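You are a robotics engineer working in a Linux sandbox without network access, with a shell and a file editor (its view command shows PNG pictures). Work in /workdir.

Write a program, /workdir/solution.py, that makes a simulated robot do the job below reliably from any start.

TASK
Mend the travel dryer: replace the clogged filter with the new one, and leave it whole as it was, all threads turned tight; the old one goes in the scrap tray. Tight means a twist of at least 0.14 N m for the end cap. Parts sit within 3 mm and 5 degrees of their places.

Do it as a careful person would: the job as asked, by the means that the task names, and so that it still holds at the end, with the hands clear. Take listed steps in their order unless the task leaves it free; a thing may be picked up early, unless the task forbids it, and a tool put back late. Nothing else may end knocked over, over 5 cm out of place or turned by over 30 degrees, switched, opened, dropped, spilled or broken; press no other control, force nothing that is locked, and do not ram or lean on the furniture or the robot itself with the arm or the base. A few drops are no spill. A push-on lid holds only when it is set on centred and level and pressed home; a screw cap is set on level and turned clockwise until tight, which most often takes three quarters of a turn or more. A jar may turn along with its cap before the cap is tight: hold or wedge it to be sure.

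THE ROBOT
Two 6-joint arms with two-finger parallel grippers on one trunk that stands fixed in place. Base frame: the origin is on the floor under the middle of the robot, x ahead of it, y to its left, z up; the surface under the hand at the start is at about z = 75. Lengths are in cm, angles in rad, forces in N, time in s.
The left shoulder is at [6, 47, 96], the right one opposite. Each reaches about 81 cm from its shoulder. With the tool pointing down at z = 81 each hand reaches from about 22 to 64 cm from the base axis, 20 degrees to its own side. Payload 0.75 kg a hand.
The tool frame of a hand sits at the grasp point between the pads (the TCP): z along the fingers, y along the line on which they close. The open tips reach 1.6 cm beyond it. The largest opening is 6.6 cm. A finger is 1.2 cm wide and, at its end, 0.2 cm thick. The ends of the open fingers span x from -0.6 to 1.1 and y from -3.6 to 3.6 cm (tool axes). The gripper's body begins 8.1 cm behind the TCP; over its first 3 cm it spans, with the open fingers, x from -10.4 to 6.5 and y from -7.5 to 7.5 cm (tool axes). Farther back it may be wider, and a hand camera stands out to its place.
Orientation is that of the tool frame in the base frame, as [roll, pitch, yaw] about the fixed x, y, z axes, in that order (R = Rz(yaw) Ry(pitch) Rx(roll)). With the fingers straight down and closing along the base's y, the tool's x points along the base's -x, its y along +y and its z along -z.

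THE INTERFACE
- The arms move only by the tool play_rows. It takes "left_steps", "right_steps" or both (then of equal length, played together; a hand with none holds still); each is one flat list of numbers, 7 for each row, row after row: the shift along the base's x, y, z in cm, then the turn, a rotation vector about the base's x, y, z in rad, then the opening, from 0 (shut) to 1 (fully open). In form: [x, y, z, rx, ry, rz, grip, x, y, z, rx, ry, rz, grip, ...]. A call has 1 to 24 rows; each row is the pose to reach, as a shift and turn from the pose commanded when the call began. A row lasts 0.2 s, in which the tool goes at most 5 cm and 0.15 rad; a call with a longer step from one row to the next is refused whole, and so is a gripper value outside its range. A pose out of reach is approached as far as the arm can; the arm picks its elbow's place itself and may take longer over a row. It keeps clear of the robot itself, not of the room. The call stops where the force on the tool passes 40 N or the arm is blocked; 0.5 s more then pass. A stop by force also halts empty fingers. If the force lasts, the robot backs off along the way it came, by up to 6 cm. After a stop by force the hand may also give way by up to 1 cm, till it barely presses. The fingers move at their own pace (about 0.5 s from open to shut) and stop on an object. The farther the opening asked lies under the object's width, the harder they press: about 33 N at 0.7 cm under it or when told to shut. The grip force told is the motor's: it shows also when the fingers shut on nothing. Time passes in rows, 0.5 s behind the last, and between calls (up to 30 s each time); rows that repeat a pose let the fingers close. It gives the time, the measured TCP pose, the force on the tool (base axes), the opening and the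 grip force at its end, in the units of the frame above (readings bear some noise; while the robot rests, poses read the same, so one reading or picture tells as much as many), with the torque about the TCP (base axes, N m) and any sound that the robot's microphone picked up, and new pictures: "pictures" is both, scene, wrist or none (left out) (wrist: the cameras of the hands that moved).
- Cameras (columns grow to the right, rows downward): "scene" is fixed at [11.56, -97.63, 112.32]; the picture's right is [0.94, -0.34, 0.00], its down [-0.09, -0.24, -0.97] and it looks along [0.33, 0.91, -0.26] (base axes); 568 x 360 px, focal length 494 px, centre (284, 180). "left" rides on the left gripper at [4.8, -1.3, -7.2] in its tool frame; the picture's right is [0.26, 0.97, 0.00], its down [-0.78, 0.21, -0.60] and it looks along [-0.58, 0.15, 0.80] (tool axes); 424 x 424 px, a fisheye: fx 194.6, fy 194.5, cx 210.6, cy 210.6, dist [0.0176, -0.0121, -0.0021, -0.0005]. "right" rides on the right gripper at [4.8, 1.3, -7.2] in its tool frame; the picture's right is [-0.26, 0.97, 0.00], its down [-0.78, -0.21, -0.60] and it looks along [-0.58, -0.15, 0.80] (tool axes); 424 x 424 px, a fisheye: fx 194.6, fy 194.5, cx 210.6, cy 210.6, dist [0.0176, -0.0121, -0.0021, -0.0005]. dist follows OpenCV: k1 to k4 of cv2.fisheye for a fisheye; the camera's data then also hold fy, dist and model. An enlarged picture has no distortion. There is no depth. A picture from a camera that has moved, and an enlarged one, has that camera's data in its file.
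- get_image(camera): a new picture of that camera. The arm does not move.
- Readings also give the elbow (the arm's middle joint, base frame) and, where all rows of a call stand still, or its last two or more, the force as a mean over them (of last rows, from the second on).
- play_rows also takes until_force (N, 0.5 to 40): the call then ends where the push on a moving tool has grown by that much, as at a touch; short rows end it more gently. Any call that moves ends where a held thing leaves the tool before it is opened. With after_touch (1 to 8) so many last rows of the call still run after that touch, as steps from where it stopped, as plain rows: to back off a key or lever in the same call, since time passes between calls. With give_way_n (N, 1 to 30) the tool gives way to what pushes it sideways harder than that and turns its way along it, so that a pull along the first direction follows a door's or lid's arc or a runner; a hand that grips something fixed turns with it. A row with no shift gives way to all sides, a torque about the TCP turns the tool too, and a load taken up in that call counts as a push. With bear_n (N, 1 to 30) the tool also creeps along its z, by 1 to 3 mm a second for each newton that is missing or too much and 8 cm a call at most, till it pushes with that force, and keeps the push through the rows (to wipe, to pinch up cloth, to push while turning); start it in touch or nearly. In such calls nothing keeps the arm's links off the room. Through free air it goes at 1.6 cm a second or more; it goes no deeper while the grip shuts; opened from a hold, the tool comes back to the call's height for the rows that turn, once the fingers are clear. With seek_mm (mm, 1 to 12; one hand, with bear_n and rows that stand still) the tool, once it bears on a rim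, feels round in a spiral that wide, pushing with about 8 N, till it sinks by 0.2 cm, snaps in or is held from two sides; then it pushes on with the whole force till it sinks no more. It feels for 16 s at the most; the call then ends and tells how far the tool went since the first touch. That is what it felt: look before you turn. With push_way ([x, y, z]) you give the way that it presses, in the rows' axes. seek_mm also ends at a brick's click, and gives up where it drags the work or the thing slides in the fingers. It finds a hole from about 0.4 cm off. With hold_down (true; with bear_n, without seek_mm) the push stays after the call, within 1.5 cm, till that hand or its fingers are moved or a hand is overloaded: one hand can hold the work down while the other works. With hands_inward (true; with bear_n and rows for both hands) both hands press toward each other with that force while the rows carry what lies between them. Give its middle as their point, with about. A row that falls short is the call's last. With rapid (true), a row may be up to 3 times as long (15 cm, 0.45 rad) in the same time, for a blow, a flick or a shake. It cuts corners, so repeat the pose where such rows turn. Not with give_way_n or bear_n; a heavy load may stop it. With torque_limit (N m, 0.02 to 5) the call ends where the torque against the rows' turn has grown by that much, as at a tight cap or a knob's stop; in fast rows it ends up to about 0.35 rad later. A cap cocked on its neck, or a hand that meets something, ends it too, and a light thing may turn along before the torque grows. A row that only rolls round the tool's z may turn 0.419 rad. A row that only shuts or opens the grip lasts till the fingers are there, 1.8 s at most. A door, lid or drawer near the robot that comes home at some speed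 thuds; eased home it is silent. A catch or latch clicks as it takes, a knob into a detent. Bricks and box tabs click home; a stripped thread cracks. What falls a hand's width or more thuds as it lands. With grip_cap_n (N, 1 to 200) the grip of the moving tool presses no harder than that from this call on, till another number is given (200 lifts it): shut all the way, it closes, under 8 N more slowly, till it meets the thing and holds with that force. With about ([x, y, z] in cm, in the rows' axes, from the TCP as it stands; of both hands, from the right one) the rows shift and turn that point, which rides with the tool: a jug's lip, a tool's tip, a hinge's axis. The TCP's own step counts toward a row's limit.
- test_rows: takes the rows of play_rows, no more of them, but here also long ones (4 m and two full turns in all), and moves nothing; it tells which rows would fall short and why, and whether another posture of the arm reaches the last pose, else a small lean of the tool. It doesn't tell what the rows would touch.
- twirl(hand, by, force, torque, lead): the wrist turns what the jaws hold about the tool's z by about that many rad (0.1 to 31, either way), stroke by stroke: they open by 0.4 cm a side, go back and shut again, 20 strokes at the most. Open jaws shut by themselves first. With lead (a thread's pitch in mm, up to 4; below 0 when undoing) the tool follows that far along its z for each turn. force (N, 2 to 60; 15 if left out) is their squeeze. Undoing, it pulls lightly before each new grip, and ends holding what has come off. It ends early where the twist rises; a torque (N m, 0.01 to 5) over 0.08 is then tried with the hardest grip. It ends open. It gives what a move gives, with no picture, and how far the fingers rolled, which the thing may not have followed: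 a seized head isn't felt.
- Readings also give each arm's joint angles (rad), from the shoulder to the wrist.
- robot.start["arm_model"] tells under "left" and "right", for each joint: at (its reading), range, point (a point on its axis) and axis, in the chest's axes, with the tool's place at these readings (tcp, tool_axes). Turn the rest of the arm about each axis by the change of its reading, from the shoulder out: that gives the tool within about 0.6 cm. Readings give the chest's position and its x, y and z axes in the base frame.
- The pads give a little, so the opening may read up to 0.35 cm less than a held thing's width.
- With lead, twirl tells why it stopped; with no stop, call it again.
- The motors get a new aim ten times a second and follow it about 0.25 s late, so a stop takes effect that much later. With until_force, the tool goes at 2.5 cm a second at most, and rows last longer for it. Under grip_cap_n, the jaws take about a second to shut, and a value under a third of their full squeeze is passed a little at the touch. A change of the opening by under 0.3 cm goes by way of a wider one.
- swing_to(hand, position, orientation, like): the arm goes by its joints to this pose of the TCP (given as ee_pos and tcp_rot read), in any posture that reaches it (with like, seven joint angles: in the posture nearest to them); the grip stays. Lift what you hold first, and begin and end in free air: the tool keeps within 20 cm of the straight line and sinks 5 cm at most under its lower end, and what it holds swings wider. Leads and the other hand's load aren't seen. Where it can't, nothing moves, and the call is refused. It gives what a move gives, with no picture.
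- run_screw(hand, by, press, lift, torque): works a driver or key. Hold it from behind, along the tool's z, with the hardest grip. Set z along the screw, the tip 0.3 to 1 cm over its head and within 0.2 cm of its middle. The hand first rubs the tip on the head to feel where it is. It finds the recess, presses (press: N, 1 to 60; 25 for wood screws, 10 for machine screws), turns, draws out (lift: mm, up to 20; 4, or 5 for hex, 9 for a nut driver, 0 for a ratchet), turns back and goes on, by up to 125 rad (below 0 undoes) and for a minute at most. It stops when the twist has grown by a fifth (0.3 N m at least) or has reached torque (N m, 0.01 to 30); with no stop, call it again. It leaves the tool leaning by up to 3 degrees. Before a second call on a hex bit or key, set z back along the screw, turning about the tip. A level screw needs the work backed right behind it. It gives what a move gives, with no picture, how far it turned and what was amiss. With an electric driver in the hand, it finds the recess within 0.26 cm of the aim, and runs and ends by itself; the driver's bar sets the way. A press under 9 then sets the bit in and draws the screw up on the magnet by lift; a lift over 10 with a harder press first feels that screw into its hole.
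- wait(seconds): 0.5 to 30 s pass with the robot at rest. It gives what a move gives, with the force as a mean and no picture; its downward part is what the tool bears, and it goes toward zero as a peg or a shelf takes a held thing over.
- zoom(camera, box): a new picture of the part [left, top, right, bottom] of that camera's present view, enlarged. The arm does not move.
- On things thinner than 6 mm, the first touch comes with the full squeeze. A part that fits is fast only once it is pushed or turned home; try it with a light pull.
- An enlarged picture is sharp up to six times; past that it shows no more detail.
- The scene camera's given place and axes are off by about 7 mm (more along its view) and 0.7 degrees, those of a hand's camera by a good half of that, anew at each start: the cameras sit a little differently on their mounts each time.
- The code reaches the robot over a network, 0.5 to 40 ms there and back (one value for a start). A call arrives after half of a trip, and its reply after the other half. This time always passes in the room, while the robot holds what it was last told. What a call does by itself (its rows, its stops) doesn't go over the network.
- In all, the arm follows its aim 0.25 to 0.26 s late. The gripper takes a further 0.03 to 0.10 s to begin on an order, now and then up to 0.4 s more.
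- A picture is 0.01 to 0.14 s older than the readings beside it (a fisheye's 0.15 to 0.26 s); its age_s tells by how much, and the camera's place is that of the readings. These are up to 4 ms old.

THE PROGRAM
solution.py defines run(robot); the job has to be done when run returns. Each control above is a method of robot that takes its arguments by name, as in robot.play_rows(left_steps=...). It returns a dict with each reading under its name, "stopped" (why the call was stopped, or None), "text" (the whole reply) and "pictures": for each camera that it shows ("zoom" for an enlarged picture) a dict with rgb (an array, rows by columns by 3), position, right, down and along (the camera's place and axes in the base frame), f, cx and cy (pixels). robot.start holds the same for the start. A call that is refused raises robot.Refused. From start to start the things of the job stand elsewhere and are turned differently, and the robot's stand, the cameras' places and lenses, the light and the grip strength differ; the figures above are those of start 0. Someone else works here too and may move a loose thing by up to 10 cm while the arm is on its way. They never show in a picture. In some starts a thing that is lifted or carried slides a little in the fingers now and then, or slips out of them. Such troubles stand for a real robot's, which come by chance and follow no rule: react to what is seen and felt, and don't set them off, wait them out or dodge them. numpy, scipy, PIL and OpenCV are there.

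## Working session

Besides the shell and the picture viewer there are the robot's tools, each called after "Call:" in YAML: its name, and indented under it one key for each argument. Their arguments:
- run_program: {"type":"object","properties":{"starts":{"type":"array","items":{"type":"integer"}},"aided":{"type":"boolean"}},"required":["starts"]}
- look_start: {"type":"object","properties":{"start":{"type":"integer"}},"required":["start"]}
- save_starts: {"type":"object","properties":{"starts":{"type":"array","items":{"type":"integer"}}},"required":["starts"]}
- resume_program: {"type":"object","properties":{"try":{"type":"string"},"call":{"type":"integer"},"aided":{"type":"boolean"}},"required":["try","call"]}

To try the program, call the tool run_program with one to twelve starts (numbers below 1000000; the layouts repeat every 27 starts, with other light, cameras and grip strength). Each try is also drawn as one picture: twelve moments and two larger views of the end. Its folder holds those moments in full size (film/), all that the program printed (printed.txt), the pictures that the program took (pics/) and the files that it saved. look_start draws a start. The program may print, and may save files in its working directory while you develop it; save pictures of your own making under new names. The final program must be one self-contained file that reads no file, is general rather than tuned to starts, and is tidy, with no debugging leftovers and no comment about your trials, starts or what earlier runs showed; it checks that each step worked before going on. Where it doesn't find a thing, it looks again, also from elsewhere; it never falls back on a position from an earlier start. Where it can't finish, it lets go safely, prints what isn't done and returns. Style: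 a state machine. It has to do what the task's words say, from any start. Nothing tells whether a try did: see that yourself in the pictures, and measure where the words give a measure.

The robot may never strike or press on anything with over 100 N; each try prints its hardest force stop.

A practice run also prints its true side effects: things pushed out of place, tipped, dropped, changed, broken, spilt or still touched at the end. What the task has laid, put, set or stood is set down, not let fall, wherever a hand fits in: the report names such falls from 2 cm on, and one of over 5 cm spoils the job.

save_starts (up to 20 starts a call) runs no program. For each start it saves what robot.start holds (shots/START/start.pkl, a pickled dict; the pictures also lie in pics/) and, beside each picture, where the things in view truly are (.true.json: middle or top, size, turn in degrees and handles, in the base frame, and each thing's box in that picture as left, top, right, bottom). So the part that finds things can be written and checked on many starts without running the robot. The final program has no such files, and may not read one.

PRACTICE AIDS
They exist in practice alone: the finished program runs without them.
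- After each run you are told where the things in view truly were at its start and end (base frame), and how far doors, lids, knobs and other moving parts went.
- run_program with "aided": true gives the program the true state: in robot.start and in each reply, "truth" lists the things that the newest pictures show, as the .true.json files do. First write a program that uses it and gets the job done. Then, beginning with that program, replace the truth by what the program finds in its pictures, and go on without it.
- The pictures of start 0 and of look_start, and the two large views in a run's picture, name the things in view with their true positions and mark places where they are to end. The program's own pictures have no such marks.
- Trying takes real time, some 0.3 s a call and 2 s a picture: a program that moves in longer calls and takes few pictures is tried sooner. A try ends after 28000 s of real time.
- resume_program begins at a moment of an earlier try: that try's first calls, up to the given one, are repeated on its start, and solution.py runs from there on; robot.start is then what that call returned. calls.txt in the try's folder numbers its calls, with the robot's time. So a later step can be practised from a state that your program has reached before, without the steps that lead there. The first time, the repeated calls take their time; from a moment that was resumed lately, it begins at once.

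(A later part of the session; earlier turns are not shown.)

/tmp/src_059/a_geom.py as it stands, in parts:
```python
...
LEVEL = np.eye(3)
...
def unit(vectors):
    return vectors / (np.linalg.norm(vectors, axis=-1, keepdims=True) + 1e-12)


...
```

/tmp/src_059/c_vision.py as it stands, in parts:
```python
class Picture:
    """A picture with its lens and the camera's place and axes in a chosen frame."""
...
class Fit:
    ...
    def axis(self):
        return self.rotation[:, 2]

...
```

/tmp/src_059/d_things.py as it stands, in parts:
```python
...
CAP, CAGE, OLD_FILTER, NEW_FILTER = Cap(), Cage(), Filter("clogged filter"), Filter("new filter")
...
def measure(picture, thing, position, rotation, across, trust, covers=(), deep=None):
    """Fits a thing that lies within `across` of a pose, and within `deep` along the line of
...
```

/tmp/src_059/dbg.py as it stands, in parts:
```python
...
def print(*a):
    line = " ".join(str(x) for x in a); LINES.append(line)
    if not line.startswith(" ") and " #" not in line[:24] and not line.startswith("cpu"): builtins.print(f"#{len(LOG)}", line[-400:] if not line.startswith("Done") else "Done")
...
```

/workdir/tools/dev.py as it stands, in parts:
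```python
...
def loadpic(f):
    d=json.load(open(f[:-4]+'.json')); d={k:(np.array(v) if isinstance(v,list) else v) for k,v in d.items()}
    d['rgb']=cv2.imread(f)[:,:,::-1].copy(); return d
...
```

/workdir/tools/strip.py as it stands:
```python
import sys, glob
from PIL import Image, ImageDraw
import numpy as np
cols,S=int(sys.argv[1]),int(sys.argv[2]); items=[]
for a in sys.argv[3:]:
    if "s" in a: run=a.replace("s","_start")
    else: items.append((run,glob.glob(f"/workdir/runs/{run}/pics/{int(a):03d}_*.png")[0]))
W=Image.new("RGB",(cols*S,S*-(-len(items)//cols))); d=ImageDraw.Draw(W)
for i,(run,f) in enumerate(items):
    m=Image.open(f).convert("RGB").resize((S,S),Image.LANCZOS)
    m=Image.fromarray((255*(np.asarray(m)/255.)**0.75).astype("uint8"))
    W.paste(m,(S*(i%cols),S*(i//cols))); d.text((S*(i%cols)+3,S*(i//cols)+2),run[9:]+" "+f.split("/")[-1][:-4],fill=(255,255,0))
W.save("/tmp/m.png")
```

```bash
cd /workdir && cat src/g_bench.py; cat tools/fits.py
```

```text
class Bench:
    """Both hands and what is known of the things on the table: ways, views and searches."""

    DISTANCE = 3.5
    DECK_FRONT, DECK_TOP = 17.5, 83.0

    def __init__(self, robot):
        self.link = Link(robot)
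        self.left, self.right = Hand(self.link, "left"), Hand(self.link, "right")
        self.handle_yaw, self.tray = None, None
        self.neck_height, self.level_at_neck = TABLE + DRYER.height, LEVEL
        self.on_table = {}

    def obstacles(self, hand, but=None):
        """Balls that fill what this hand must keep clear of, the edge of the robot's own deck among it."""
        other = self.right if hand is self.left else self.left
        balls = [np.column_stack(other.balls(other.position, other.rotation))]
        balls += [[self.DECK_FRONT - 0.7, y, self.DECK_TOP - 0.7, 1.0] for y in np.arange(-50, 50, 1.5)]
        if hand.neck is not None:
            balls += [[*hand.neck - depth * UP, 3.2] for depth in (0.3, 3, 6, 9, 12)]
            balls += [[*hand.neck - 19 * UP, 6.3]]
            balls += [[*hand.neck - 4.5 * UP + out * heading(self.handle_yaw), 2.1] for out in (5, 7.5, 10, 12.3)]
        balls += [[*top - UP * part.height / 2, part.radius + 0.3]
                  for part, top in self.on_table.items() if part is not but]
        return np.vstack(balls)

    def gaps(self, hand, poses, but=None):
        """How near the hand comes to each of the obstacles at these poses."""
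        obstacles = self.obstacles(hand, but)
        middles, radii = map(np.concatenate, zip(*(hand.balls(*pose) for pose in poses)))
        return (np.linalg.norm(middles[:, None] - obstacles[:, :3], axis=-1) - radii[:, None]).min(0) - obstacles[:, 3]

    def travel(self, hand, position, rotation):
        """Goes to a pose by the lowest way that keeps its distance from each obstacle. The way is
        left or ended no lower than level where the hand is close over one."""
        start, goal = ends = (hand.position, hand.rotation), (position, hand.eased(position, rotation))
        needed = np.minimum(self.DISTANCE, self.gaps(hand, ends) - 0.3)
        lowest = max([end[0][2] for end in ends if self.gaps(hand, [end]).min() < self.DISTANCE], default=0)
        choices = []
        for height in np.unique(np.maximum(lowest, (0, 86, 92, 97, 101, 105, 109))):
            way = [(at_height(place, height), hand.eased(at_height(place, height), turned))
                   for place, turned in ends if place[2] < height] + [goal]
            poses = [(a + part * (b - a), turn(part * turn_vector(after @ before.T)) @ before)
                     for (a, before), (b, after) in zip([start] + way, way) for part in np.linspace(0, 1, 24)]
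            shortfall = np.maximum(0, needed - self.gaps(hand, poses)).sum()
            choices.append((shortfall + 0.02 * len(choices), height, way))
        for pose in min(choices)[2]:
            hand.move(*pose, within=1.0)

    def rest(self, hand):
        self.travel(hand, hand.rest_position, TOOL_DOWN)

    def calibrate(self, hand):
        """Calibrates a camera, trying its fingers against several backgrounds."""
        for yaw, lean, out in ((0, 0.7, 0), (0, 1.0, 0), (-0.4, 0.85, 3), (0.4, 0.85, 3), (0, 0.5, 5)):
            hand.move([32 + out, 0, 110] + 21 * hand.outward, pointing(yaw, lean), 1.5)
            if hand.eye.calibrate():
                return
        raise Trouble(f"the {hand.side} camera does not make out its fingers")

    def views(self, hand, target):
        """Takes the hand to one place after another from which it sees the table round a point."""
        for x, out, z in ((-1, 9, 109), (9, 14, 108), (-1, -3, 110), (4, 24, 108), (12, 4, 104)):
            aside = np.clip(hand.outward @ target + out, 4, 55) * hand.outward
            self.travel(hand, aside + [np.clip(target[0] + x, 28, 44), 0, z], TOOL_DOWN)
            yield hand.eye.look()

    def find_dryer(self):
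        hand = self.left
        for picture in self.views(hand, [31, 9, TABLE] if hand.neck is None else hand.neck):
            for guess in DRYER.guesses(picture):
                fit = hand.see_dryer(*guess, 2.2)
                if fit and abs(fit.position[2] - TABLE - DRYER.height) < 2.5:
                    hand.neck = self.right.neck = at_height(fit.position, TABLE + DRYER.height)
                    self.handle_yaw = bearing(fit.rotation[:, 0])
                    return
        raise Trouble("the dryer is not to be seen standing on the table")

    def note_neck(self, neck):
        """Keeps the neck's height and the left hand's lean over it, for use when no part shows them."""
        self.left.neck, self.neck_height, self.level_at_neck = neck, neck[2], self.left.correction

    def topmost(self):
        """What is uppermost on the dryer, and its pose."""
        hand = self.left
        hand.correction, hand.neck = self.level_at_neck, at_height(hand.neck, self.neck_height)
        things = [thing for thing in (CAP, CAGE, BORE, SEATED_FILTER) if thing not in self.on_table]
        for offset, raised in (([-1, 0, 7.5], 0), ([0, 3, 7.5], 0), ([-1, 0, 9], 1.5), ([0, 3, 10], 3.0)):
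            self.travel(hand, hand.neck + offset, TOOL_DOWN)
            picture, found, best = hand.eye.look(), None, Fit(hand.neck, LEVEL)
            for thing in things:
                if best.share < 0.8 and not (raised and thing is BORE):
                    fit = hand.find(thing, hand.neck + (thing.seat + raised) * UP, 3.0, picture, thing is not BORE)
                    found, best = (thing, fit) if fit and fit.share > best.share else (found, best)
            if found:
                hand.neck = at_height(best.position, self.neck_height)
                return found, best
        raise Trouble("the top of the dryer is not to be made out")

    def find_tray(self):
        hand = self.right
        for picture in self.views(hand, [35, -18, TABLE] if self.tray is None else self.tray):
            if self.see_tray(picture):
                return
        raise Trouble("the scrap tray is not to be seen")

    def see_tray(self, picture):
        for guess in TRAY.guesses(picture):
            fit = measure(picture, TRAY, *guess, 1.2, (1.5, 1.5, 1.0, 0.02, 0.02, 0.15), self.right.covers())
            if fit.share > TRAY.sure:
                self.tray = fit.position
                return True
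        return False

    def sightings(self, hand, part):
        """Where a part seems to stand on the table, view after view, and how surely: less so beside another part."""
        others = [top for other, top in self.on_table.items() if other is not part]
        area = [34, 0, TABLE + part.height] + 16 * hand.outward
        for picture in self.views(hand, self.on_table.get(part, hand.neck + 14 * hand.outward)):
            for middle, clearness in find_circles(picture, area, 34, part.circle, 6):
                alone = min([apart(middle, top) for top in others] + [5.0])
                if clearness > 0.4 and 18 < middle[0] < 58 and apart(middle, hand.neck) > 7 and alone > 2.5:
                    fit = hand.see_circle(part, middle)
                    if fit:
                        yield at_height(fit.position, middle[2]), fit.share - 0.1 * (5.0 - alone)

    def find_part(self, hand, part):
        best = 0.0
        for top, share in self.sightings(hand, part):
            if share > best:
                self.on_table[part], best = top, share
            if best > part.sure:
                break
        if not best:
            raise Trouble(f"the {part.name} is not to be seen standing on the table")

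    def free_spot(self):
        """The handiest place on the bare mat to the left of the dryer."""
        hand, ground = self.left, at_height(self.left.neck, TABLE)
        self.travel(hand, np.array([44.0, min(ground[1] + 19, 38.0), 102.0]), TOOL_DOWN)
        picture, grid = hand.eye.look(), level_grid([34, ground[1] + 18, TABLE], 24, 2)
        pixels = picture.project(grid)
        colours = picture.sample(pixels, cv2.GaussianBlur(picture.rgb, (0, 0), 1.0))
        grey = colours.mean(-1)
        mat = np.median(grey[np.linalg.norm(grid - ground - [2, 14, 0], axis=-1) < 9])
        strange = (grey > 1.7 * mat + 10) | (grey < 0.4 * mat) | (np.ptp(colours, axis=-1) > 0.3 * grey + 8)
        clutter = cv2.blur(np.float32(strange | ~picture.shows(pixels)), (21, 21), borderType=cv2.BORDER_REPLICATE)
        cost = 60 * clutter + 0.2 * np.linalg.norm(grid - ground - [0, 17, 0], axis=-1)
        too_near = [27.5 - grid[..., 0], grid[..., 0] - 41, ground[1] + 8 - grid[..., 1]]
        for place, distance in [(ground, 14.0)] + [(top, 9.5) for top in self.on_table.values()]:
            too_near.append(distance - np.linalg.norm(grid[..., :2] - place[:2], axis=-1))
        cost += 2 * np.maximum(0, too_near).sum(0)
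        return grid.reshape(-1, 3)[cost.argmin()]

    def beside_deck(self, top):
        """Whether a part stands so near the deck that only a hand that leans away from it gets down to it."""
        return top[0] < self.DECK_FRONT + 5.5 and top[2] < self.DECK_TOP

    def grip_rotation(self, hand, part, top):
        """The most upright grip on a part that is within reach and clear of other things, and its clearance."""
        choices = []
        for lean in [-0.35] if self.beside_deck(top) else [0.0, 0.35, 0.55, 0.7, 0.85]:
            for swivel in np.radians(np.arange(-84, 85, 12)):
                yaw = bearing(top - hand.shoulder) + swivel
                rotation = pointing(yaw, lean)
                poses = [(hand.grip_position(part, top, rotation) + height * UP, rotation) for height in (0, 3, 6)]
                if hand.stretch(*poses[1]) < hand.WRIST_REACH + 0.5:
                    room = min(2.0, self.gaps(hand, poses, part).min())
                    cost = 3 * lean + 0.4 * abs(swivel) + hand.strain(*poses[0]) if lean > 0 else 0.4 * abs(yaw)
                    choices.append((room - cost, yaw, lean, room))
        if not choices:
            raise Trouble(f"the {part.name} is out of the {hand.side} hand's reach")
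        _, yaw, lean, room = max(choices)
        return pointing(yaw, lean), room

    def setting_rotation(self, hand, foot):
        """The rotation for standing the load on a point that keeps the hand clear of other things."""
        choices = []
        for swivel in np.radians(np.arange(-84, 85, 12)):
            yaw = bearing(foot - hand.shoulder) + swivel
            rotation = turn(UP * (yaw - bearing(-hand.rotation[:, 0]))) @ hand.rotation
            poses = [hand.pose_for_load(foot + height * UP, rotation) for height in (0, 3, 6)]
            cost = 0.4 * abs(swivel) + max(hand.strain(*pose) for pose in poses)
            choices.append((min(3.0, self.gaps(hand, poses).min()) - cost, yaw, rotation))
        return max(choices)[2]


#!/usr/bin/env python3
"""fits.py cols size run:n[.k] ... [-r] [-f]: draws logged fits (call number n, k-th fit of it; default the best); -r raw; -f refit"""
exec(open('/workdir/tools/dev.py').read())
THINGS={t.name:t for t in globals().values() if isinstance(t,Thing)}
THINGS['rim']=Ring('rim',2.35,0)
_L={}
def loadlog(run):
    if run not in _L: _L[run]=pickle.load(open(sorted(glob.glob(f'/workdir/runs/{run}/log.pkl') or glob.glob(f'/workdir/runs/{run}*/log.pkl'))[0],'rb'))
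    return _L[run]
def loadfits(run): return loadlog(run)['fits']
def pic_of(f):
    d=dict(f['data']); d['rgb']=cv2.imdecode(f['png'],1); return Picture(d,f['place'],f['axes'])
def pick(spec):
    run,n=spec.split(':'); run=run.replace('s','_start') if '_' not in run else run
    near=min((f['n'] for f in loadfits(run)),key=lambda m:abs(m-int(n.split('.')[0])))
    fs=[f for f in loadfits(run) if f['n']==near]
    return fs[int(n.split('.')[1])] if '.' in n else max(fs,key=lambda f:f['fit'][2])
if __name__=='__main__':
    a=sys.argv[1:]; raw='-r' in a; refit='-f' in a; a=[x for x in a if x[0]!='-']
    cols=int(a[0]); size=int(a[1]); ims=[]; lab=[]
    for spec in a[2:]:
        f=pick(spec); p=pic_of(f); th=THINGS[f['thing']]; pos,rot,sh=f['fit']
        if refit:
            r=measure(p,th,*f['args']); pos,rot,sh=r.position,r.rotation,r.share
        e=uncovered(p,th.edges(p,pos,rot),*f['args'][4])
        ims.append(draw(p,[] if raw else [e],size/p.rgb.shape[1])); lab.append(f"{spec} {f['thing']} {sh:.2f} {np.degrees(rot[:2,2]).round(1)}")
    sheet(ims,cols,labels=lab)
```

```bash
cd /workdir && cat > tools/lastlook.py <<'EOF'
#!/usr/bin/env python3
"""margins of the looks after letting go (lean, height over the seat)"""
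import sys,glob,re,numpy as np
np.set_printoptions(precision=2,suppress=True,linewidth=200)
vec=lambda s:np.array(s.split(),float)
rows={}
for f in sorted(glob.glob('/workdir/runs/0[3-9]*/debug.txt')):
    L=open(f).read().split('\n')
    for i,l in enumerate(L):
        for nxt,name in (('finish','end cap'),('put_cap_back','mesh cage'),('put_cage_back','filter in the neck')):
            if l.startswith(nxt+' ') and f'see {name}' in L[i-1]:
                m=re.search(r'd=\[(.*?)\] tilt=\[(.*?)\] share=([\d.]+)',L[i-1])
                rows.setdefault(name,[]).append((f.split('/')[-2],vec(m[1])[2],np.hypot(*vec(m[2])),float(m[3]),vec(m[2])))
for name,r in rows.items():
    dz=np.array([x[1] for x in r]); lean=np.array([x[2] for x in r]); sh=np.array([x[3] for x in r])
    print(name,len(r),'dz',np.percentile(dz,[0,5,50,95,100]),'lean',np.percentile(lean,[0,5,50,90,95,100]),'share',np.percentile(sh,[0,5,50]), 'mean tilt',np.mean([x[4] for x in r],0))
    print('   top lean',[(x[0],round(x[2],1)) for x in sorted(r,key=lambda x:-x[2])[:5]])
    print('   top dz',[(x[0],round(x[1],2)) for x in sorted(r,key=lambda x:-x[1])[:5]])
EOF
python3 tools/lastlook.py; cat tools/dev.py | head -40; grep -n "see end cap" runs/062_start548637/debug.txt | tail -12; grep -n "twist" runs/062_start548637/debug.txt
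```

```text
filter in the neck 106 dz [-0.2  -0.15 -0.01  0.04  0.18] lean [0.14 0.32 0.81 1.3  1.68 2.64] share [0.71 0.77 0.82] mean tilt [0.75 0.25]
   top lean [('051_start32', np.float64(2.6)), ('050_start880016', np.float64(2.5)), ('050_start880016', np.float64(2.3)), ('050_start880016', np.float64(2.2)), ('053_start564400', np.float64(2.0))]
   top dz [('047_start5', np.float64(0.18)), ('047_start168786', np.float64(0.09)), ('052_start389836', np.float64(0.06)), ('050_start394959', np.float64(0.05)), ('030_start81103', np.float64(0.04))]
mesh cage 96 dz [-0.21 -0.14 -0.02  0.05  0.13] lean [0.   0.1  0.36 1.13 1.54 2.77] share [0.67 0.71 0.79] mean tilt [0.13 0.02]
   top lean [('051_start32', np.float64(2.8)), ('051_start32', np.float64(2.3)), ('051_start32', np.float64(1.8)), ('052_start40729', np.float64(1.8)), ('053_start564400', np.float64(1.6))]
   top dz [('047_start5', np.float64(0.13)), ('052_start389836', np.float64(0.09)), ('041_start56828', np.float64(0.08)), ('047_start168786', np.float64(0.07)), ('052_start987324', np.float64(0.05))]
end cap 89 dz [-0.14 -0.08  0.01  0.16  0.23] lean [0.1  0.1  0.32 0.73 0.89 1.08] share [0.81 0.82 0.9 ] mean tilt [0.12 0.02]
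   top lean [('052_start815951', np.float64(1.1)), ('036_start674413', np.float64(1.0)), ('052_start515469', np.float64(1.0)), ('036_start52850', np.float64(0.9)), ('036_start838329', np.float64(0.9))]
   top dz [('058_start193686', np.float64(0.23)), ('059_start886302', np.float64(0.21)), ('059_start888861', np.float64(0.18)), ('047_start5', np.float64(0.16)), ('052_start515469', np.float64(0.16))]
import glob, json, pickle, sys
for _f in sorted(glob.glob('/workdir/src/[a-z]_*.py')): exec(compile(open(_f).read(), _f, 'exec'), globals())
np.set_printoptions(precision=3, suppress=True, linewidth=200)
def loadpic(f):
    d=json.load(open(f[:-4]+'.json')); d={k:(np.array(v) if isinstance(v,list) else v) for k,v in d.items()}
    d['rgb']=cv2.imread(f)[:,:,::-1].copy(); return d
def rpose(r,n): return np.array(r[n+'_ee_pos']),Rotation.from_euler('xyz',r[n+'_tcp_rot']).as_matrix()
def draw(pic, edges_list, scale=1, gamma=0.75):
    im=(255*(pic.rgb/255)**gamma).astype(np.uint8); im=cv2.resize(im,None,fx=scale,fy=scale,interpolation=cv2.INTER_CUBIC)
    for k,e in enumerate(edges_list):
        pts=e.points if hasattr(e,'points') else e
        for u in pic.project(pts):
            if np.abs(u).max()<3000: cv2.circle(im,tuple(int(v) for v in ((u+.5)*scale-.5)*16),14,[(255,0,0),(0,255,0),(255,255,0),(255,0,255)][k%4],-1,cv2.LINE_AA,4)
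    return im
def sheet(ims, cols, out='/tmp/m.png', labels=None):
    h=max(i.shape[0] for i in ims); w=max(i.shape[1] for i in ims); rows=-(-len(ims)//cols)
    W=np.zeros((rows*h,cols*w,3),np.uint8)
    for k,i in enumerate(ims):
        y,x=k//cols*h,k%cols*w; W[y:y+i.shape[0],x:x+i.shape[1]]=i
        if labels: cv2.putText(W,str(labels[k]),(x+3,y+13),0,0.42,(255,255,0),1,cv2.LINE_AA)
    cv2.imwrite(out,W[:,:,::-1])
208:  #226 see end cap: [25.2  13.19 98.27] d=[-0. -0.  0.] tilt=[0.  0.6] share=0.90 
212:  #228 see end cap: [25.11 13.55 95.56] d=[ 0.  0. -0.] tilt=[ 0.  -0.2] share=0.91 
216:  #230 see end cap: [25.27 13.3  95.56] d=[ 0.  0. -0.] tilt=[ 0.  -0.2] share=0.91 
220:  #232 see end cap: [25.24 13.28 94.84] d=[ 0.01 -0.    0.  ] tilt=[0. 0.] share=0.90 
231:  #241 see end cap: [25.05 13.42 94.64] d=[0.03 0.05 0.02] tilt=[0.  0.2] share=0.90 
232:  #243 see end cap: [25.11 13.34 94.66] d=[ 0.06 -0.09  0.02] tilt=[-0.1  0.2] share=0.90 
233:  #245 see end cap: [25.06 13.44 94.65] d=[-0.05  0.1  -0.02] tilt=[ 0.1 -0.2] share=0.90 
234:  #247 see end cap: [25.07 13.43 94.64] d=[ 0.01 -0.01 -0.  ] tilt=[-0.  -0.1] share=0.90 
235:  #249 see end cap: [25.05 13.43 94.65] d=[-0.02  0.01  0.01] tilt=[ 0.1 -0.2] share=0.90 
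242:  #259 see end cap: [24.82 13.63 94.41] d=[-0.09  0.05 -0.02] tilt=[0.5 0.3] share=0.83 
243:  #261 see end cap: [24.84 13.67 94.44] d=[0.01 0.03 0.03] tilt=[ 0.2 -0.1] share=0.82 
252:  #273 see end cap: [24.81 13.68 94.3 ] d=[ 0.12 -0.09  0.04] tilt=[0.4 0.1] share=0.81 
248:    twist [-0.05 -0.22 -0.05] -0.255
249:    twist [ 0.12 -0.14  0.14] -0.257
250:    twist [ 0.12 -0.26  0.35] -0.269
251:    twist [ 0.12 -0.27  0.47] -0.279
```

```bash
cd /workdir && cat > /tmp/refit_cap.py <<'EOF'
exec(open('/workdir/tools/dev.py').read())
def fitcap(run,n,guess=None):
    d=loadpic(f'/workdir/runs/{run}/pics/{n:03d}_zoom.png'); p=Picture(d)
    h,w=p.grey.shape
    # ray through the picture's middle
    ray=unit(np.array(d['along'])+np.array(d['right'])*(w/2-d['cx'])/d['f']+np.array(d['down'])*(h*0.58-d['cy'])/d['f'])
    best=None
    for dist in (9,10,11,12,13):
        pos=np.array(d['position'])+ray*dist
        f=measure(p,CAP,pos,LEVEL,1.0,(1,1,1,0.15,0.15,1e-4),(),1.0)
        if best is None or f.merit>best.merit: best=f
    print(run,n,best.position,np.degrees(best.axis[:2]).round(1),round(best.share,2),'cam',d['position'])
for n in (36,39,42,44,46,296,298,313,316,318,332,335,338,340,487,489,491,506): fitcap('061_start548637',n)
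EOF
python3 /tmp/refit_cap.py
```

```text
061_start548637 36 [25.554 13.189 94.056] [2.2 2. ] 0.81 cam [ 20.42  12.07 107.33]
061_start548637 39 [24.937 13.149 94.106] [2.2 2.1] 0.81 cam [ 30.19  10.98 103.86]
061_start548637 42 [25.003 12.986 94.114] [2.  2.4] 0.82 cam [ 30.07  11.12 104.07]
061_start548637 44 [25.134 13.127 94.127] [2.  2.3] 0.82 cam [ 30.03  11.22 100.77]
061_start548637 46 [25.159 13.14  94.123] [2.  2.2] 0.83 cam [ 30.1   11.1  100.68]
061_start548637 296 [24.387 13.433 94.526] [2.1 2.2] 0.9 cam [ 27.26   9.54 104.83]
061_start548637 298 [24.349 13.476 94.508] [2.2 2.2] 0.9 cam [ 27.33   9.43 104.42]
061_start548637 313 [24.387 13.445 94.299] [3.1 2.3] 0.83 cam [ 27.42   9.38 104.65]
061_start548637 316 [24.53  13.615 94.34 ] [3.1 2.1] 0.85 cam [ 27.44   9.6  101.1 ]
061_start548637 318 [24.544 13.631 94.382] [3.1 2.1] 0.84 cam [ 27.69   9.55 100.92]
061_start548637 332 [25.093 13.643 94.443] [3.  2.4] 0.89 cam [ 20.35  12.81 104.67]
061_start548637 335 [24.899 13.651 94.232] [3.8 2.7] 0.9 cam [ 20.45  12.16 107.79]
061_start548637 338 [24.328 13.451 94.303] [3.6 3. ] 0.9 cam [ 29.92  11.73 103.85]
061_start548637 340 [24.439 13.587 94.317] [3.5 2.9] 0.9 cam [ 29.81  11.9  100.94]
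061_start548637 487 [24.062 13.731 94.355] [3.  2.9] 0.88 cam [ 27.38   9.66 104.62]
061_start548637 489 [24.189 13.869 94.379] [3.  2.8] 0.9 cam [ 27.15   9.92 101.22]
061_start548637 491 [24.188 13.883 94.373] [3.  2.7] 0.9 cam [ 27.2    9.82 101.01]
061_start548637 506 [24.236 14.034 94.312] [3.3 2.9] 0.87 cam [ 19.7   13.2  104.69]
```

```bash
cd /workdir && cat src/d_things.py; cat src/c_vision.py
```

```text
def facing(picture, edges, least):
    """The edges whose outer side is turned toward the camera."""
    return edges.only((unit(picture.place - edges.points) * edges.outward).sum(1) > least)


def uncovered(picture, edges, *bodies):
    for corners in bodies:
        edges = edges.only(~overlaps(picture, edges.points, corners))
    return edges


class Thing:
    """Something to be seen. Its corners and edges are given about its own origin and axes.
    It counts as seen where the share `sure` of its edges is found. Edges that a first fit has
    missed are sought again within each of its `reaches`, and with the thing tipped by its `tips`."""

    sure, clear = 0.5, 0.06
    reaches = tips = ()
    colour = None
    corners = None

    def corners_at(self, position, rotation=LEVEL):
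        return position + self.corners @ rotation.T

    def edges(self, picture, position, rotation):
        raise NotImplementedError


class Part(Thing):
    """A round part, with its origin in the middle of its top.

    seat: how far its top lies over the dryer's neck when it is in place.
    entry: how far its foot is over the neck where its close fit begins.
    bite: how far the fingertips reach down its side.
    aim: how well the fingers must be centred on it.  circle: the radius of its clearest rim.
    """

    aim, entry, sure = 0.2, 0.0, 0.6

    def __init__(self, name, radius, height, chamfer, seat, bite):
        self.name, self.radius, self.circle, self.height = name, radius, radius - chamfer / 2, height
        self.seat, self.bite = seat, bite
        self.corners = turned_shape([(radius - chamfer, 0), (radius, chamfer), (radius, height)])


class Filter(Part):
    """A pleated drum between two discs; the foot of one that stands in the neck is hidden."""

    TOP = turned_shape([(1.98, 0), (2.1, 0.12), (2.1, 0.4)])

    def __init__(self, name, steps=(0.12, 2.6, 2.88)):
        super().__init__(name, 2.1, 3.0, 0.12, seat=1.6, bite=1.25)
        self.steps = Edges.joined([rim(2.1, depth, 0, 2 + group, 96) for group, depth in enumerate(steps)])

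    def edges(self, picture, position, rotation):
        return Edges.joined([outline(picture, position + self.TOP @ rotation.T, 0),
                             facing(picture, rim(1.98, 0, 0, 1, 30).placed(position, rotation), -0.3),
                             facing(picture, self.steps.placed(position, rotation), 0.05)])


class Cage(Part):
    entry, clear = 1.6, 0.04
    tips = (0.04, -0.04, 0.08, -0.08, 0.12, -0.12)

    def __init__(self):
        super().__init__("mesh cage", 2.4, 1.9, 0.1, seat=1.9, bite=1.45)

    def edges(self, picture, position, rotation):
        return Edges.joined([outline(picture, self.corners_at(position, rotation), 0),
                             facing(picture, rim(2.3, 0, 0, 1).placed(position, rotation), -0.3),
                             facing(picture, rim(2.4, 0.11, 0, 2).placed(position, rotation), 0.05)])


class Cap(Part):
    aim = 0.13
    SLOTS = Edges.joined([rim(radius + side * 0.105, 0, side, count=60)
                          for radius in (0.814, 1.267, 1.72, 2.174) for side in (-1, 1)])

    def __init__(self):
        super().__init__("end cap", 2.95, 3.4, 0.25, seat=2.4, bite=2.4)

    def edges(self, picture, position, rotation):
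        return self.SLOTS.placed(position, rotation)


class Ring(Thing):
    """A plain circle, with the sign of its edge."""

    seat, sure = 0.0, 0.6

    def __init__(self, name, circle, sign):
        self.name, self.circle, self.sign = name, circle, sign
        self.corners = turned_shape([(circle + 0.83, 0)])

    def edges(self, picture, position, rotation):
        return rim(self.circle, 0, self.sign).placed(position, rotation)


class Collar(Thing):
    """The line under the neck at which the teal body begins."""

    name, colour = "dryer's neck", "teal"
    corners = turned_shape([(3.2, 0), (3.2, 4)], 24)

    def __init__(self, count):
        self.count = count

    def edges(self, picture, position, rotation):
        arc = facing(picture, rim(3.03, 1.4, 1, 2, self.count).placed(position, rotation), 0.03)
        return Edges(arc.points, arc.along, -rotation[:, 2], arc.sign, arc.group)


def handle_shape(depth):
    angles = np.linspace(0, 2 * math.pi, 32, endpoint=False)
    section = np.column_stack([np.cos(angles), np.sin(angles)])
    section /= (np.abs(section) ** 2.6).sum(1, keepdims=True) ** (1 / 2.6)
    return np.vstack([np.column_stack([np.full(32, out), section * size - [0, depth]])
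                      for out, size in ((2.6, [1.46, 1.9]), (13.1, [1.53, 1.86]), (13.6, [1.03, 1.36]))])


class Dryer(Thing):
    """The teal body, with its origin on top of the neck and its x along the handle."""

    name, colour, height, sure = "dryer", "teal", 16.8, 0.45
    reaches = (2.5, 1.5, 0.6)
    HANDLE_DEPTH = 4.75
    HANDLE = handle_shape(HANDLE_DEPTH)
    BARREL = turned_shape([(2.97, 1.45), (3.1, 3.0), (3.1, 6.5), (2.8, 9.0), (2.5, 11.8)], 40)
    TOP = turned_shape([(2.95, -2.4), (3.0, 1.45)], 24)
    corners = np.vstack([HANDLE, BARREL])

    def edges(self, picture, position, rotation):
        handle, barrel, top = (position + body @ rotation.T for body in (self.HANDLE, self.BARREL, self.TOP))
        return Edges.joined([uncovered(picture, outline(picture, handle, -1, 0, 70), barrel, top),
                             uncovered(picture, outline(picture, barrel, -1, 1, 70), handle, top),
                             uncovered(picture, Collar(40).edges(picture, position, rotation), handle)])

    def guesses(self, picture, count=3):
        """The places and turns that lay its body best on what is teal in the picture."""
        teal = cv2.GaussianBlur(np.float32(picture.tinted("teal").grey > 85), (0, 0), 1.5)
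        places = level_grid([34, 5, TABLE + self.height], 32, 1.0).reshape(-1, 3)
        places = places[(places[:, 0] > 15) & (places[:, 0] < 52)]
        toward = unit((picture.place - places) * [1, 1, 0])

        def teal_at(*points):
            pixels = picture.project(np.stack(points, 1))
            return (picture.sample(pixels, teal) * picture.shows(pixels)).sum(1)

        barrel = teal_at(*(places + 2.2 * toward - depth * UP for depth in (3, 6, 9))) - 2 * teal_at(places)
        places, barrel = places[barrel > -0.5], barrel[barrel > -0.5]
        yaws = np.radians(np.arange(0, 360, 8))
        inside = np.array([[out, 0, -self.HANDLE_DEPTH] for out in (4.3, 8.5, 10, 11.5, 12.7)])
        outside = np.array([[out, side, -self.HANDLE_DEPTH]
                            for out, side in ((9, 3.2), (9, -3.2), (12, 3.2), (12, -3.2), (15.5, 0))])
        scores = np.column_stack([barrel + teal_at(*(places + point for point in inside @ turn(UP * yaw).T))
                                  - teal_at(*(places + point for point in outside @ turn(UP * yaw).T)) for yaw in yaws])
        for _ in range(count):
            place, yaw = np.unravel_index(scores.argmax(), scores.shape)
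            if scores[place, yaw] > 3.5:
                yield places[place], yaws[yaw]
            scores[np.linalg.norm(places - places[place], axis=1) < 4] = 0


class Tray(Thing):
    """The red tray, with its origin in the middle of its floor and its x along its length."""

    name, colour, height = "scrap tray", "red", 0.4
    corners = np.vstack([rim(1.2, depth, 0, count=24).points + [x * (5.3 - inset), y * (3.8 - inset), 0]
                         for x in (-1, 1) for y in (-1, 1) for depth, inset in ((-2.4, 0), (0.4, 0.4))])

    def edges(self, picture, position, rotation):
        return outline(picture, self.corners_at(position, rotation), -1)

    def guesses(self, picture):
        """The poses of red patches of its size."""
        grid = level_grid([35, -18, TABLE + 1.8], 32, 4)
        pixels = picture.project(grid)
        red = (picture.sample(pixels, picture.tinted("red").grey) > 110) & picture.shows(pixels) & (grid[..., 0] < 62)
        count, labels = cv2.connectedComponents(np.uint8(red))
        for label in range(1, count):
            middle, (length, width), angle = cv2.minAreaRect(np.float32(grid[labels == label][:, :2]))
            if 70 < length * width < 260:
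                yield at_height(middle, TABLE + self.height), turn(UP * math.radians(angle + 90 * (width > length)))


CAP, CAGE, OLD_FILTER, NEW_FILTER = Cap(), Cage(), Filter("clogged filter"), Filter("new filter")
SEATED_FILTER = Filter("filter in the neck", steps=(0.12,))
BORE, COLLAR, DRYER, TRAY = Ring("empty neck", 2.17, 1), Collar(180), Dryer(), Tray()


def measure(picture, thing, position, rotation, across, trust, covers=(), deep=None):
    """Fits a thing that lies within `across` of a pose, and within `deep` along the line of
    sight; `covers` are bodies that may hide it."""
    picture = picture.tinted(thing.colour) if thing.colour else picture

    def edges_at(position, rotation):
        edges = uncovered(picture, thing.edges(picture, position, rotation), *covers)
        return edges.only(picture.shows(picture.project(edges.points)))

    def better(best, *start):
        return max(best, fit_edges(picture, edges_at, *start, trust, thing.clear), key=lambda fit: fit.merit)

    spacing = max(0.06, across / 9)
    edges, best = edges_at(position, rotation), Fit(position, rotation)
    if len(edges.sign) < 12:
        return best
    shifts = shift_grid(picture, position, across, across if deep is None else deep, spacing)
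    for tried, shift in enumerate(best_shifts(picture, edges, shifts, spacing, 16)):
        best = better(best, position, rotation, shift, max(0.15, 1.5 * spacing))
        if tried >= 3 and best.share > 0.75:
            break
    for reach in thing.reaches:
        best = better(best, best.position, best.rotation, np.zeros(3), reach)
    first, sideways = best, unit(np.cross(best.axis, best.position - picture.place))
    for tip in thing.tips if 0.3 < first.share < 0.8 else ():
        tipped = turn(tip * sideways) @ first.rotation
        best = better(best, first.position, tipped, (tipped[:, 2] - first.axis) * thing.height / 2, 0.08)
    return best


class Picture:
    """A picture with its lens and the camera's place and axes in a chosen frame."""

    def __init__(self, data, place=None, axes=None):
        self.data = data
        self.place = np.array(data["position"]) if place is None else place
        self.axes = np.column_stack([data["right"], data["down"], data["along"]]) if axes is None else axes
        self.rgb = np.asarray(data["rgb"], np.float32)
        self.grey = cv2.GaussianBlur(self.rgb.mean(2), (0, 0), 0.8)
        self.focal = np.array([data["f"], data.get("fy", data["f"])])
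        self.middle = np.array([data["cx"], data["cy"]]) - 0.5
        self.fisheye = data.get("model") == "fisheye"

    def tinted(self, colour):
        """The same view, bright where it is teal or red and dark elsewhere."""
        red, green, blue = np.moveaxis(cv2.GaussianBlur(self.rgb, (0, 0), 0.8), 2, 0)
        cool = np.maximum(green, blue)
        tint = (np.minimum(green, blue) - red) / (cool + 8) if colour == "teal" else (red - cool) / (red + 8)
        picture = copy.copy(self)
        picture.grey = (40 + 200 * np.clip(tint, 0, 1)).astype(np.float32)
        return picture

    def bend(self, angle):
        return angle * np.polyval([*self.data["dist"][::-1], 1.0], angle * angle)

    def project(self, points):
        local = (points - self.place) @ self.axes
        if self.fisheye:
            radial = np.hypot(local[..., 0], local[..., 1]) + 1e-9
            scale = self.bend(np.minimum(np.arctan2(radial, local[..., 2]), 1.5)) / radial
        else:
            scale = 1 / np.maximum(local[..., 2], 1e-3)
        return local[..., :2] * scale[..., None] * self.focal + self.middle

    def shows(self, pixels, margin=3):
        size = np.array(self.grey.shape[::-1])
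        inside = ((pixels >= margin) & (pixels < size - 1 - margin)).all(-1)
        if self.fisheye:
            inside &= np.linalg.norm(pixels - self.middle, axis=-1) < size[0] / 2 - margin
        return inside

    def sample(self, pixels, layer=None):
        layer = self.grey if layer is None else layer
        grid = np.ascontiguousarray(pixels, np.float32).reshape(-1, pixels.shape[-2], 2)
        values = cv2.remap(layer, grid, None, cv2.INTER_LINEAR, borderMode=cv2.BORDER_REPLICATE)
        return values.reshape(pixels.shape[:-1] + layer.shape[2:])


class Edges:
    """Points on a thing's edges: their direction, their outer side, and whether that side
    is brighter (+1), darker (-1) or either (0)."""

    def __init__(self, points, along, outward, sign, group=0):
        self.points, self.along, self.outward = np.broadcast_arrays(points, along, outward)
        self.sign = np.broadcast_to(sign, len(self.points))
        self.group = np.broadcast_to(group, len(self.points))

    def fields(self):
        return self.points, self.along, self.outward, self.sign, self.group

    @staticmethod
    def joined(parts):
        return Edges(*(np.concatenate(field) for field in zip(*(part.fields() for part in parts))))

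    def only(self, keep):
        return Edges(*(field[keep] for field in self.fields()))

    def placed(self, position, rotation):
        return Edges(position + self.points @ rotation.T, self.along @ rotation.T,
                     self.outward @ rotation.T, self.sign, self.group)

    def seen_in(self, picture):
        """Their pixels, and there the unit normals that point to the outer side."""
        pixels = picture.project(self.points)
        along = unit(picture.project(self.points + 0.01 * self.along) - pixels)
        normals = np.column_stack([along[:, 1], -along[:, 0]])
        outward = picture.project(self.points + 0.01 * self.outward) - pixels
        return pixels, normals * np.where((normals * outward).sum(1) < 0, -1, 1)[:, None]


def contrast(outer, inner, sign):
    step = (outer - inner) / (outer + inner + 30.0)
    return np.where(sign == 0, np.abs(step), step * sign)


def best_shifts(picture, edges, shifts, spacing, count):
    """A few distinct shifts, out of many, that lay the edges best on those in the picture."""
    edges = edges.only(slice(None, None, max(1, len(edges.sign) // 130)))
    _, normals = edges.seen_in(picture)
    width = max(1.0, spacing * picture.focal[0] / norm(edges.points.mean(0) - picture.place))
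    layer = cv2.GaussianBlur(picture.grey, (0, 0), 0.45 * width)
    scores = []
    for batch in np.array_split(shifts, 1 + len(shifts) // 2000):
        moved = picture.project(edges.points + batch[:, None])
        steps = contrast(picture.sample(moved + 0.8 * width * normals, layer),
                         picture.sample(moved - 0.8 * width * normals, layer), edges.sign)
        scores.append((np.tanh(steps / 0.05) * picture.shows(moved)).mean(1))
    scores, sight = np.concatenate(scores), unit(edges.points.mean(0) - picture.place)
    for _ in range(count):
        best = shifts[scores.argmax()]
        yield best
        way = shifts - best
        scores[np.linalg.norm(way - 0.8 * np.outer(way @ sight, sight), axis=1) < 1.2 * spacing] = -1


def find_steps(picture, pixels, normals, sign, reach):
    """Along each normal: the distance to the clearest edge within reach, and its contrast."""
    span = np.arange(-reach - 1.5, reach + 1.51, 0.5)
    profile = picture.sample(pixels[:, None] + span[:, None] * normals[:, None])
    slope = profile[:, 4:] - profile[:, :-4]
    slope = np.where(sign[:, None] == 0, np.abs(slope), slope * sign[:, None])
    span, rows = span[2:-2], np.arange(len(pixels))
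    peak = (slope[:, 1:-1] >= slope[:, :-2]) & (slope[:, 1:-1] > slope[:, 2:])
    merit = np.where(peak, slope[:, 1:-1] * (1 - 0.5 * (span[1:-1] / reach) ** 2), 0)
    best = merit.argmax(1) + 1
    before, top, after = (slope[rows, best + k] for k in (-1, 0, 1))
    offset = span[best] + 0.25 * np.clip((before - after) / np.minimum(before - 2 * top + after, -1e-6), -2, 2)
    strength = np.where(merit.max(1) > 0, top / (2 * profile[rows, best + 2] + 30.0), 0)
    return offset, strength * picture.shows(pixels)


class Fit:
    """A pose fitted to a picture's edges, with the share of them that agree."""

    def __init__(self, position, rotation, share=0.0, shares=(), merit=0.0):
        self.position, self.rotation = position, rotation
        self.share, self.shares, self.merit = share, dict(shares), merit

    @property
    def axis(self):
        return self.rotation[:, 2]

    @property
    def lean(self):
        return degrees_between(self.axis, UP)


def fit_edges(picture, edges_at, start, turned, shift, reach, trust, clear=0.06):
    """Refines a pose, beginning at a shift from it. edges_at(position, rotation) gives the edges in
    sight; trust is how far the pose may be off: three lengths and three angles about its own axes;
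    clear is the contrast from which on an edge counts fully."""
    position, rotation = start + shift, turned
    scale = picture.focal[0] / norm(position - picture.place)
    prior = 1 / np.asarray(trust, float) ** 2
    for shrink in (1, 0.8, 0.6, 0.4, 0.3, 0, 0):
        span = max(2.0, round(reach * scale * shrink))
        edges = edges_at(position, rotation)
        if len(edges.sign) < 12:
            return Fit(position, rotation)
        pixels, normals = edges.seen_in(picture)
        offset, strength = find_steps(picture, pixels, normals, edges.sign, span)
        arms = edges.points - position
        motions = [*turned.T[:, None], *(np.cross(axis, arms) for axis in turned.T)]
        jacobian = np.column_stack([((picture.project(edges.points + 1e-3 * motion) - pixels) * normals).sum(1)
                                    for motion in motions]) / 1e-3
        drift = np.r_[(position - start) @ turned, turn_vector(rotation @ turned.T) @ turned]
        step = np.zeros(6)
        for softness in (0.6, 0.3, 0.2, 0.2):
            miss = offset - jacobian @ step
            weight = np.clip(strength / clear, 0, 1) ** 2 / (1 + (miss / (softness * span)) ** 2) ** 2 / 0.5 ** 2
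            hessian = jacobian.T @ (jacobian * weight[:, None]) + np.diag(prior)
            step = np.linalg.solve(hessian, jacobian.T @ (weight * offset) - prior * drift)
        position, rotation = position + turned @ step[:3], turn(turned @ step[3:]) @ rotation
    miss = offset - jacobian @ step
    agree = (np.abs(miss) < 0.9) & (strength > clear / 4)
    shares = {int(group): float(agree[edges.group == group].mean()) for group in np.unique(edges.group)}
    merit = np.mean(np.tanh(strength / clear) / (1 + (miss / 0.7) ** 2))
    return Fit(position, rotation, float(agree.mean()), shares, float(merit))


def shift_grid(picture, position, across, deep, spacing):
    """Shifts that fill a cylinder about the line of sight."""
    sight = turn(swing(UP, position - picture.place))
    ticks = np.arange(-math.ceil(across / spacing), math.ceil(across / spacing) + 1) * spacing
    depths = np.arange(-math.ceil(deep / spacing / 3), math.ceil(deep / spacing / 3) + 1) * spacing * 3
    grid = np.stack(np.meshgrid(ticks, ticks, depths), -1).reshape(-1, 3)
    return grid[np.hypot(grid[:, 0], grid[:, 1]) <= across + spacing / 2] @ sight.T


def rim(radius, depth, sign, group=0, count=72):
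    """A circle about a round part's axis, so far under its top."""
    angles = (np.arange(count) + 0.37) * 2 * math.pi / count
    outward = np.column_stack([np.cos(angles), np.sin(angles), np.zeros(count)])
    return Edges(radius * outward - depth * UP, np.cross(UP, outward), outward, sign, group)


def hull_seen(picture, corners):
    """A frame that looks at a convex body, and the corners on its outline in their order."""
    sight = turn(swing(UP, corners.mean(0) - picture.place))
    local = (corners - picture.place) @ sight
    flat = (local[:, :2] / np.maximum(local[:, 2:], 0.2)).astype(np.float32)
    order = cv2.convexHull(flat, returnPoints=False)[:, 0]
    return sight, corners[order], flat[order]


def outline(picture, corners, sign, group=0, count=90):
    """Edges spread evenly along the outline of the convex body with these corners."""
    _, first, flat = hull_seen(picture, corners)
    sides = np.roll(first, -1, 0) - first
    ends = np.r_[0, np.cumsum(np.linalg.norm(np.roll(flat, -1, 0) - flat, axis=1))]
    way = np.interp((np.arange(count) + 0.5) / count * ends[-1], ends, np.arange(len(ends)))
    side = way.astype(int)
    points = first[side] + sides[side] * (way - side)[:, None]
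    return Edges(points, unit(sides[side]), unit(points - corners.mean(0)), sign, group)


def overlaps(picture, points, corners, margin=0.004):
    """Which points appear within the outline of the convex body with these corners."""
    sight, _, flat = hull_seen(picture, corners)
    local = (points - picture.place) @ sight
    sides = unit(np.roll(flat, -1, 0) - flat)
    to = (local[:, :2] / np.maximum(local[:, 2:], 1e-3))[:, None] - flat
    return (sides[:, 0] * to[..., 1] - sides[:, 1] * to[..., 0] > -margin).all(1)


def turned_shape(profile, count=60):
    """Corners of a round body with these radii at these depths under its top."""
    return np.vstack([rim(radius, depth, 0, count=count).points for radius, depth in profile])


def level_grid(middle, extent, per_cm):
    ticks = np.arange(-round(extent * per_cm), round(extent * per_cm) + 1) / per_cm
    return np.stack(np.meshgrid(ticks + middle[0], ticks + middle[1], [middle[2]]), -1)[:, :, 0]


def find_circles(picture, middle, extent, radius, count=4):
    """Middles of the clearest level circles of this radius near a point, with their clearness."""
    per_cm = min(12.0, 0.8 * picture.focal[0] / (picture.place[2] - middle[2]))
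    grid = level_grid(middle, extent + radius + 0.5, per_cm)
    pixels = picture.project(grid)
    blur = max(0.1, 0.4 * picture.focal[0] / norm(middle - picture.place) / per_cm)
    flat = np.log(picture.sample(pixels, cv2.GaussianBlur(picture.grey, (0, 0), blur)) + 15)
    slope = (cv2.Sobel(flat, -1, 1, 0) + 1j * cv2.Sobel(flat, -1, 0, 1)) * picture.shows(pixels) / 8
    grain = slope ** 2 / (np.abs(slope) ** 2 + 0.012 ** 2)
    ticks = np.arange(-int(1.2 * radius * per_cm) - 2, int(1.2 * radius * per_cm) + 3)
    spokes = ticks[None, :] + 1j * ticks[:, None] + 1e-6
    scores = []
    for size in (0.94, 1.0, 1.06):
        ring = np.exp(-0.5 * ((np.abs(spokes) - size * radius * per_cm) / 0.7) ** 2)
        kernel = ring / ring.sum() * (spokes / np.abs(spokes)) ** 2
        scores.append(sum(cv2.filter2D(np.float32(part(grain)), -1, np.float32(part(kernel)),
                                       borderType=cv2.BORDER_CONSTANT) for part in (np.real, np.imag)))
    score = np.max(scores, 0) * (np.linalg.norm(grid - middle, axis=-1) <= extent)
    found = []
    for _ in range(count):
        best = np.unravel_index(score.argmax(), score.shape)
        found.append((grid[best], float(score[best])))
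        score[np.linalg.norm(grid - grid[best], axis=-1) < 0.6 * radius] = -1
    return found
```

```bash
cd /workdir && ls runs/061_start891379/pics | grep png | tr '\n' ' ' | cut -c500-1500; python3 - <<'EOF'
import glob,os
fs=sorted(glob.glob('/workdir/runs/061_start891379/pics/*.png'))
print([int(os.path.basename(f)[:3]) for f in fs if 165<int(os.path.basename(f)[:3])<235])
EOF
```

```text
26_zoom.png 139_right.png 141_zoom.png 142_right.png 143_zoom.png 145_zoom.png 148_zoom.png 151_zoom.png 152_zoom.png 157_right.png 159_zoom.png 164_zoom.png 167_right.png 170_zoom.png 171_right.png 173_zoom.png 179_left.png 180_zoom.png 184_left.png 185_zoom.png 188_zoom.png 200_left.png 201_zoom.png 203_left.png 204_zoom.png 208_zoom.png 209_right.png 212_zoom.png 216_left.png 217_zoom.png 222_left.png 223_zoom.png 224_zoom.png 225_zoom.png 227_left.png 228_zoom.png 230_left.png 231_zoom.png 233_zoom.png 235_zoom.png 241_zoom.png 243_zoom.png 245_zoom.png 247_zoom.png 250_zoom.png 254_zoom.png 258_left.png 259_zoom.png 261_zoom.png 264_zoom.png 270_zoom.png 272_zoom.png 274_zoom.png 276_zoom.png 281_zoom.png 285_left.png 286_zoom.png 288_zoom.png 290_zoom.png 296_zoom.png 298_zoom.png 300_zoom.png 302_zoom.png 304_zoom.png 314_zoom.png 316_zoom.png 318_zoom.png 329_zoom.png 332_zoom.png 334_zoom.png 346_zoom.png 
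[167, 170, 171, 173, 179, 180, 184, 185, 188, 200, 201, 203, 204, 208, 209, 212, 216, 217, 222, 223, 224, 225, 227, 228, 230, 231, 233]
```

```bash
cd /workdir && python3 tools/strip.py 5 300 061s891379 164 184 185 188 200 201 203 204 208 222 223 227 228 230 235; cut -c1-60 runs/061_start891379/calls.txt | sed -n 145,185p | tr '\n' ';'
```

```text
145 229.0 s play_rows;146 230.5 s play_rows;147 231.8 s play_rows;148 235.0 s play_rows;149 235.1 s get_image;150 235.1 s zoom;151 236.6 s play_rows;152 238.6 s play_rows;153 240.7 s play_rows;154 240.8 s get_image;155 240.8 s zoom;156 243.2 s play_rows;157 243.2 s zoom;158 244.6 s play_rows;159 247.4 s play_rows;160 250.4 s play_rows;161 251.7 s play_rows;162 253.7 s play_rows;163 255.6 s play_rows;164 258.7 s swing_to;165 261.5 s play_rows;166 262.9 s play_rows;167 265.2 s play_rows;168 265.3 s get_image;169 265.4 s zoom;170 268.4 s play_rows;171 268.5 s get_image;172 268.5 s zoom;173 271.8 s play_rows;174 274.9 s swing_to;175 274.9 s zoom;176 275.0 s get_image;177 277.2 s play_rows;178 278.8 s play_rows;179 278.8 s zoom;180 282.3 s play_rows;181 283.6 s play_rows;182 286.8 s play_rows;183 286.8 s get_image;184 286.9 s zoom;185 288.4 s play_rows;
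```

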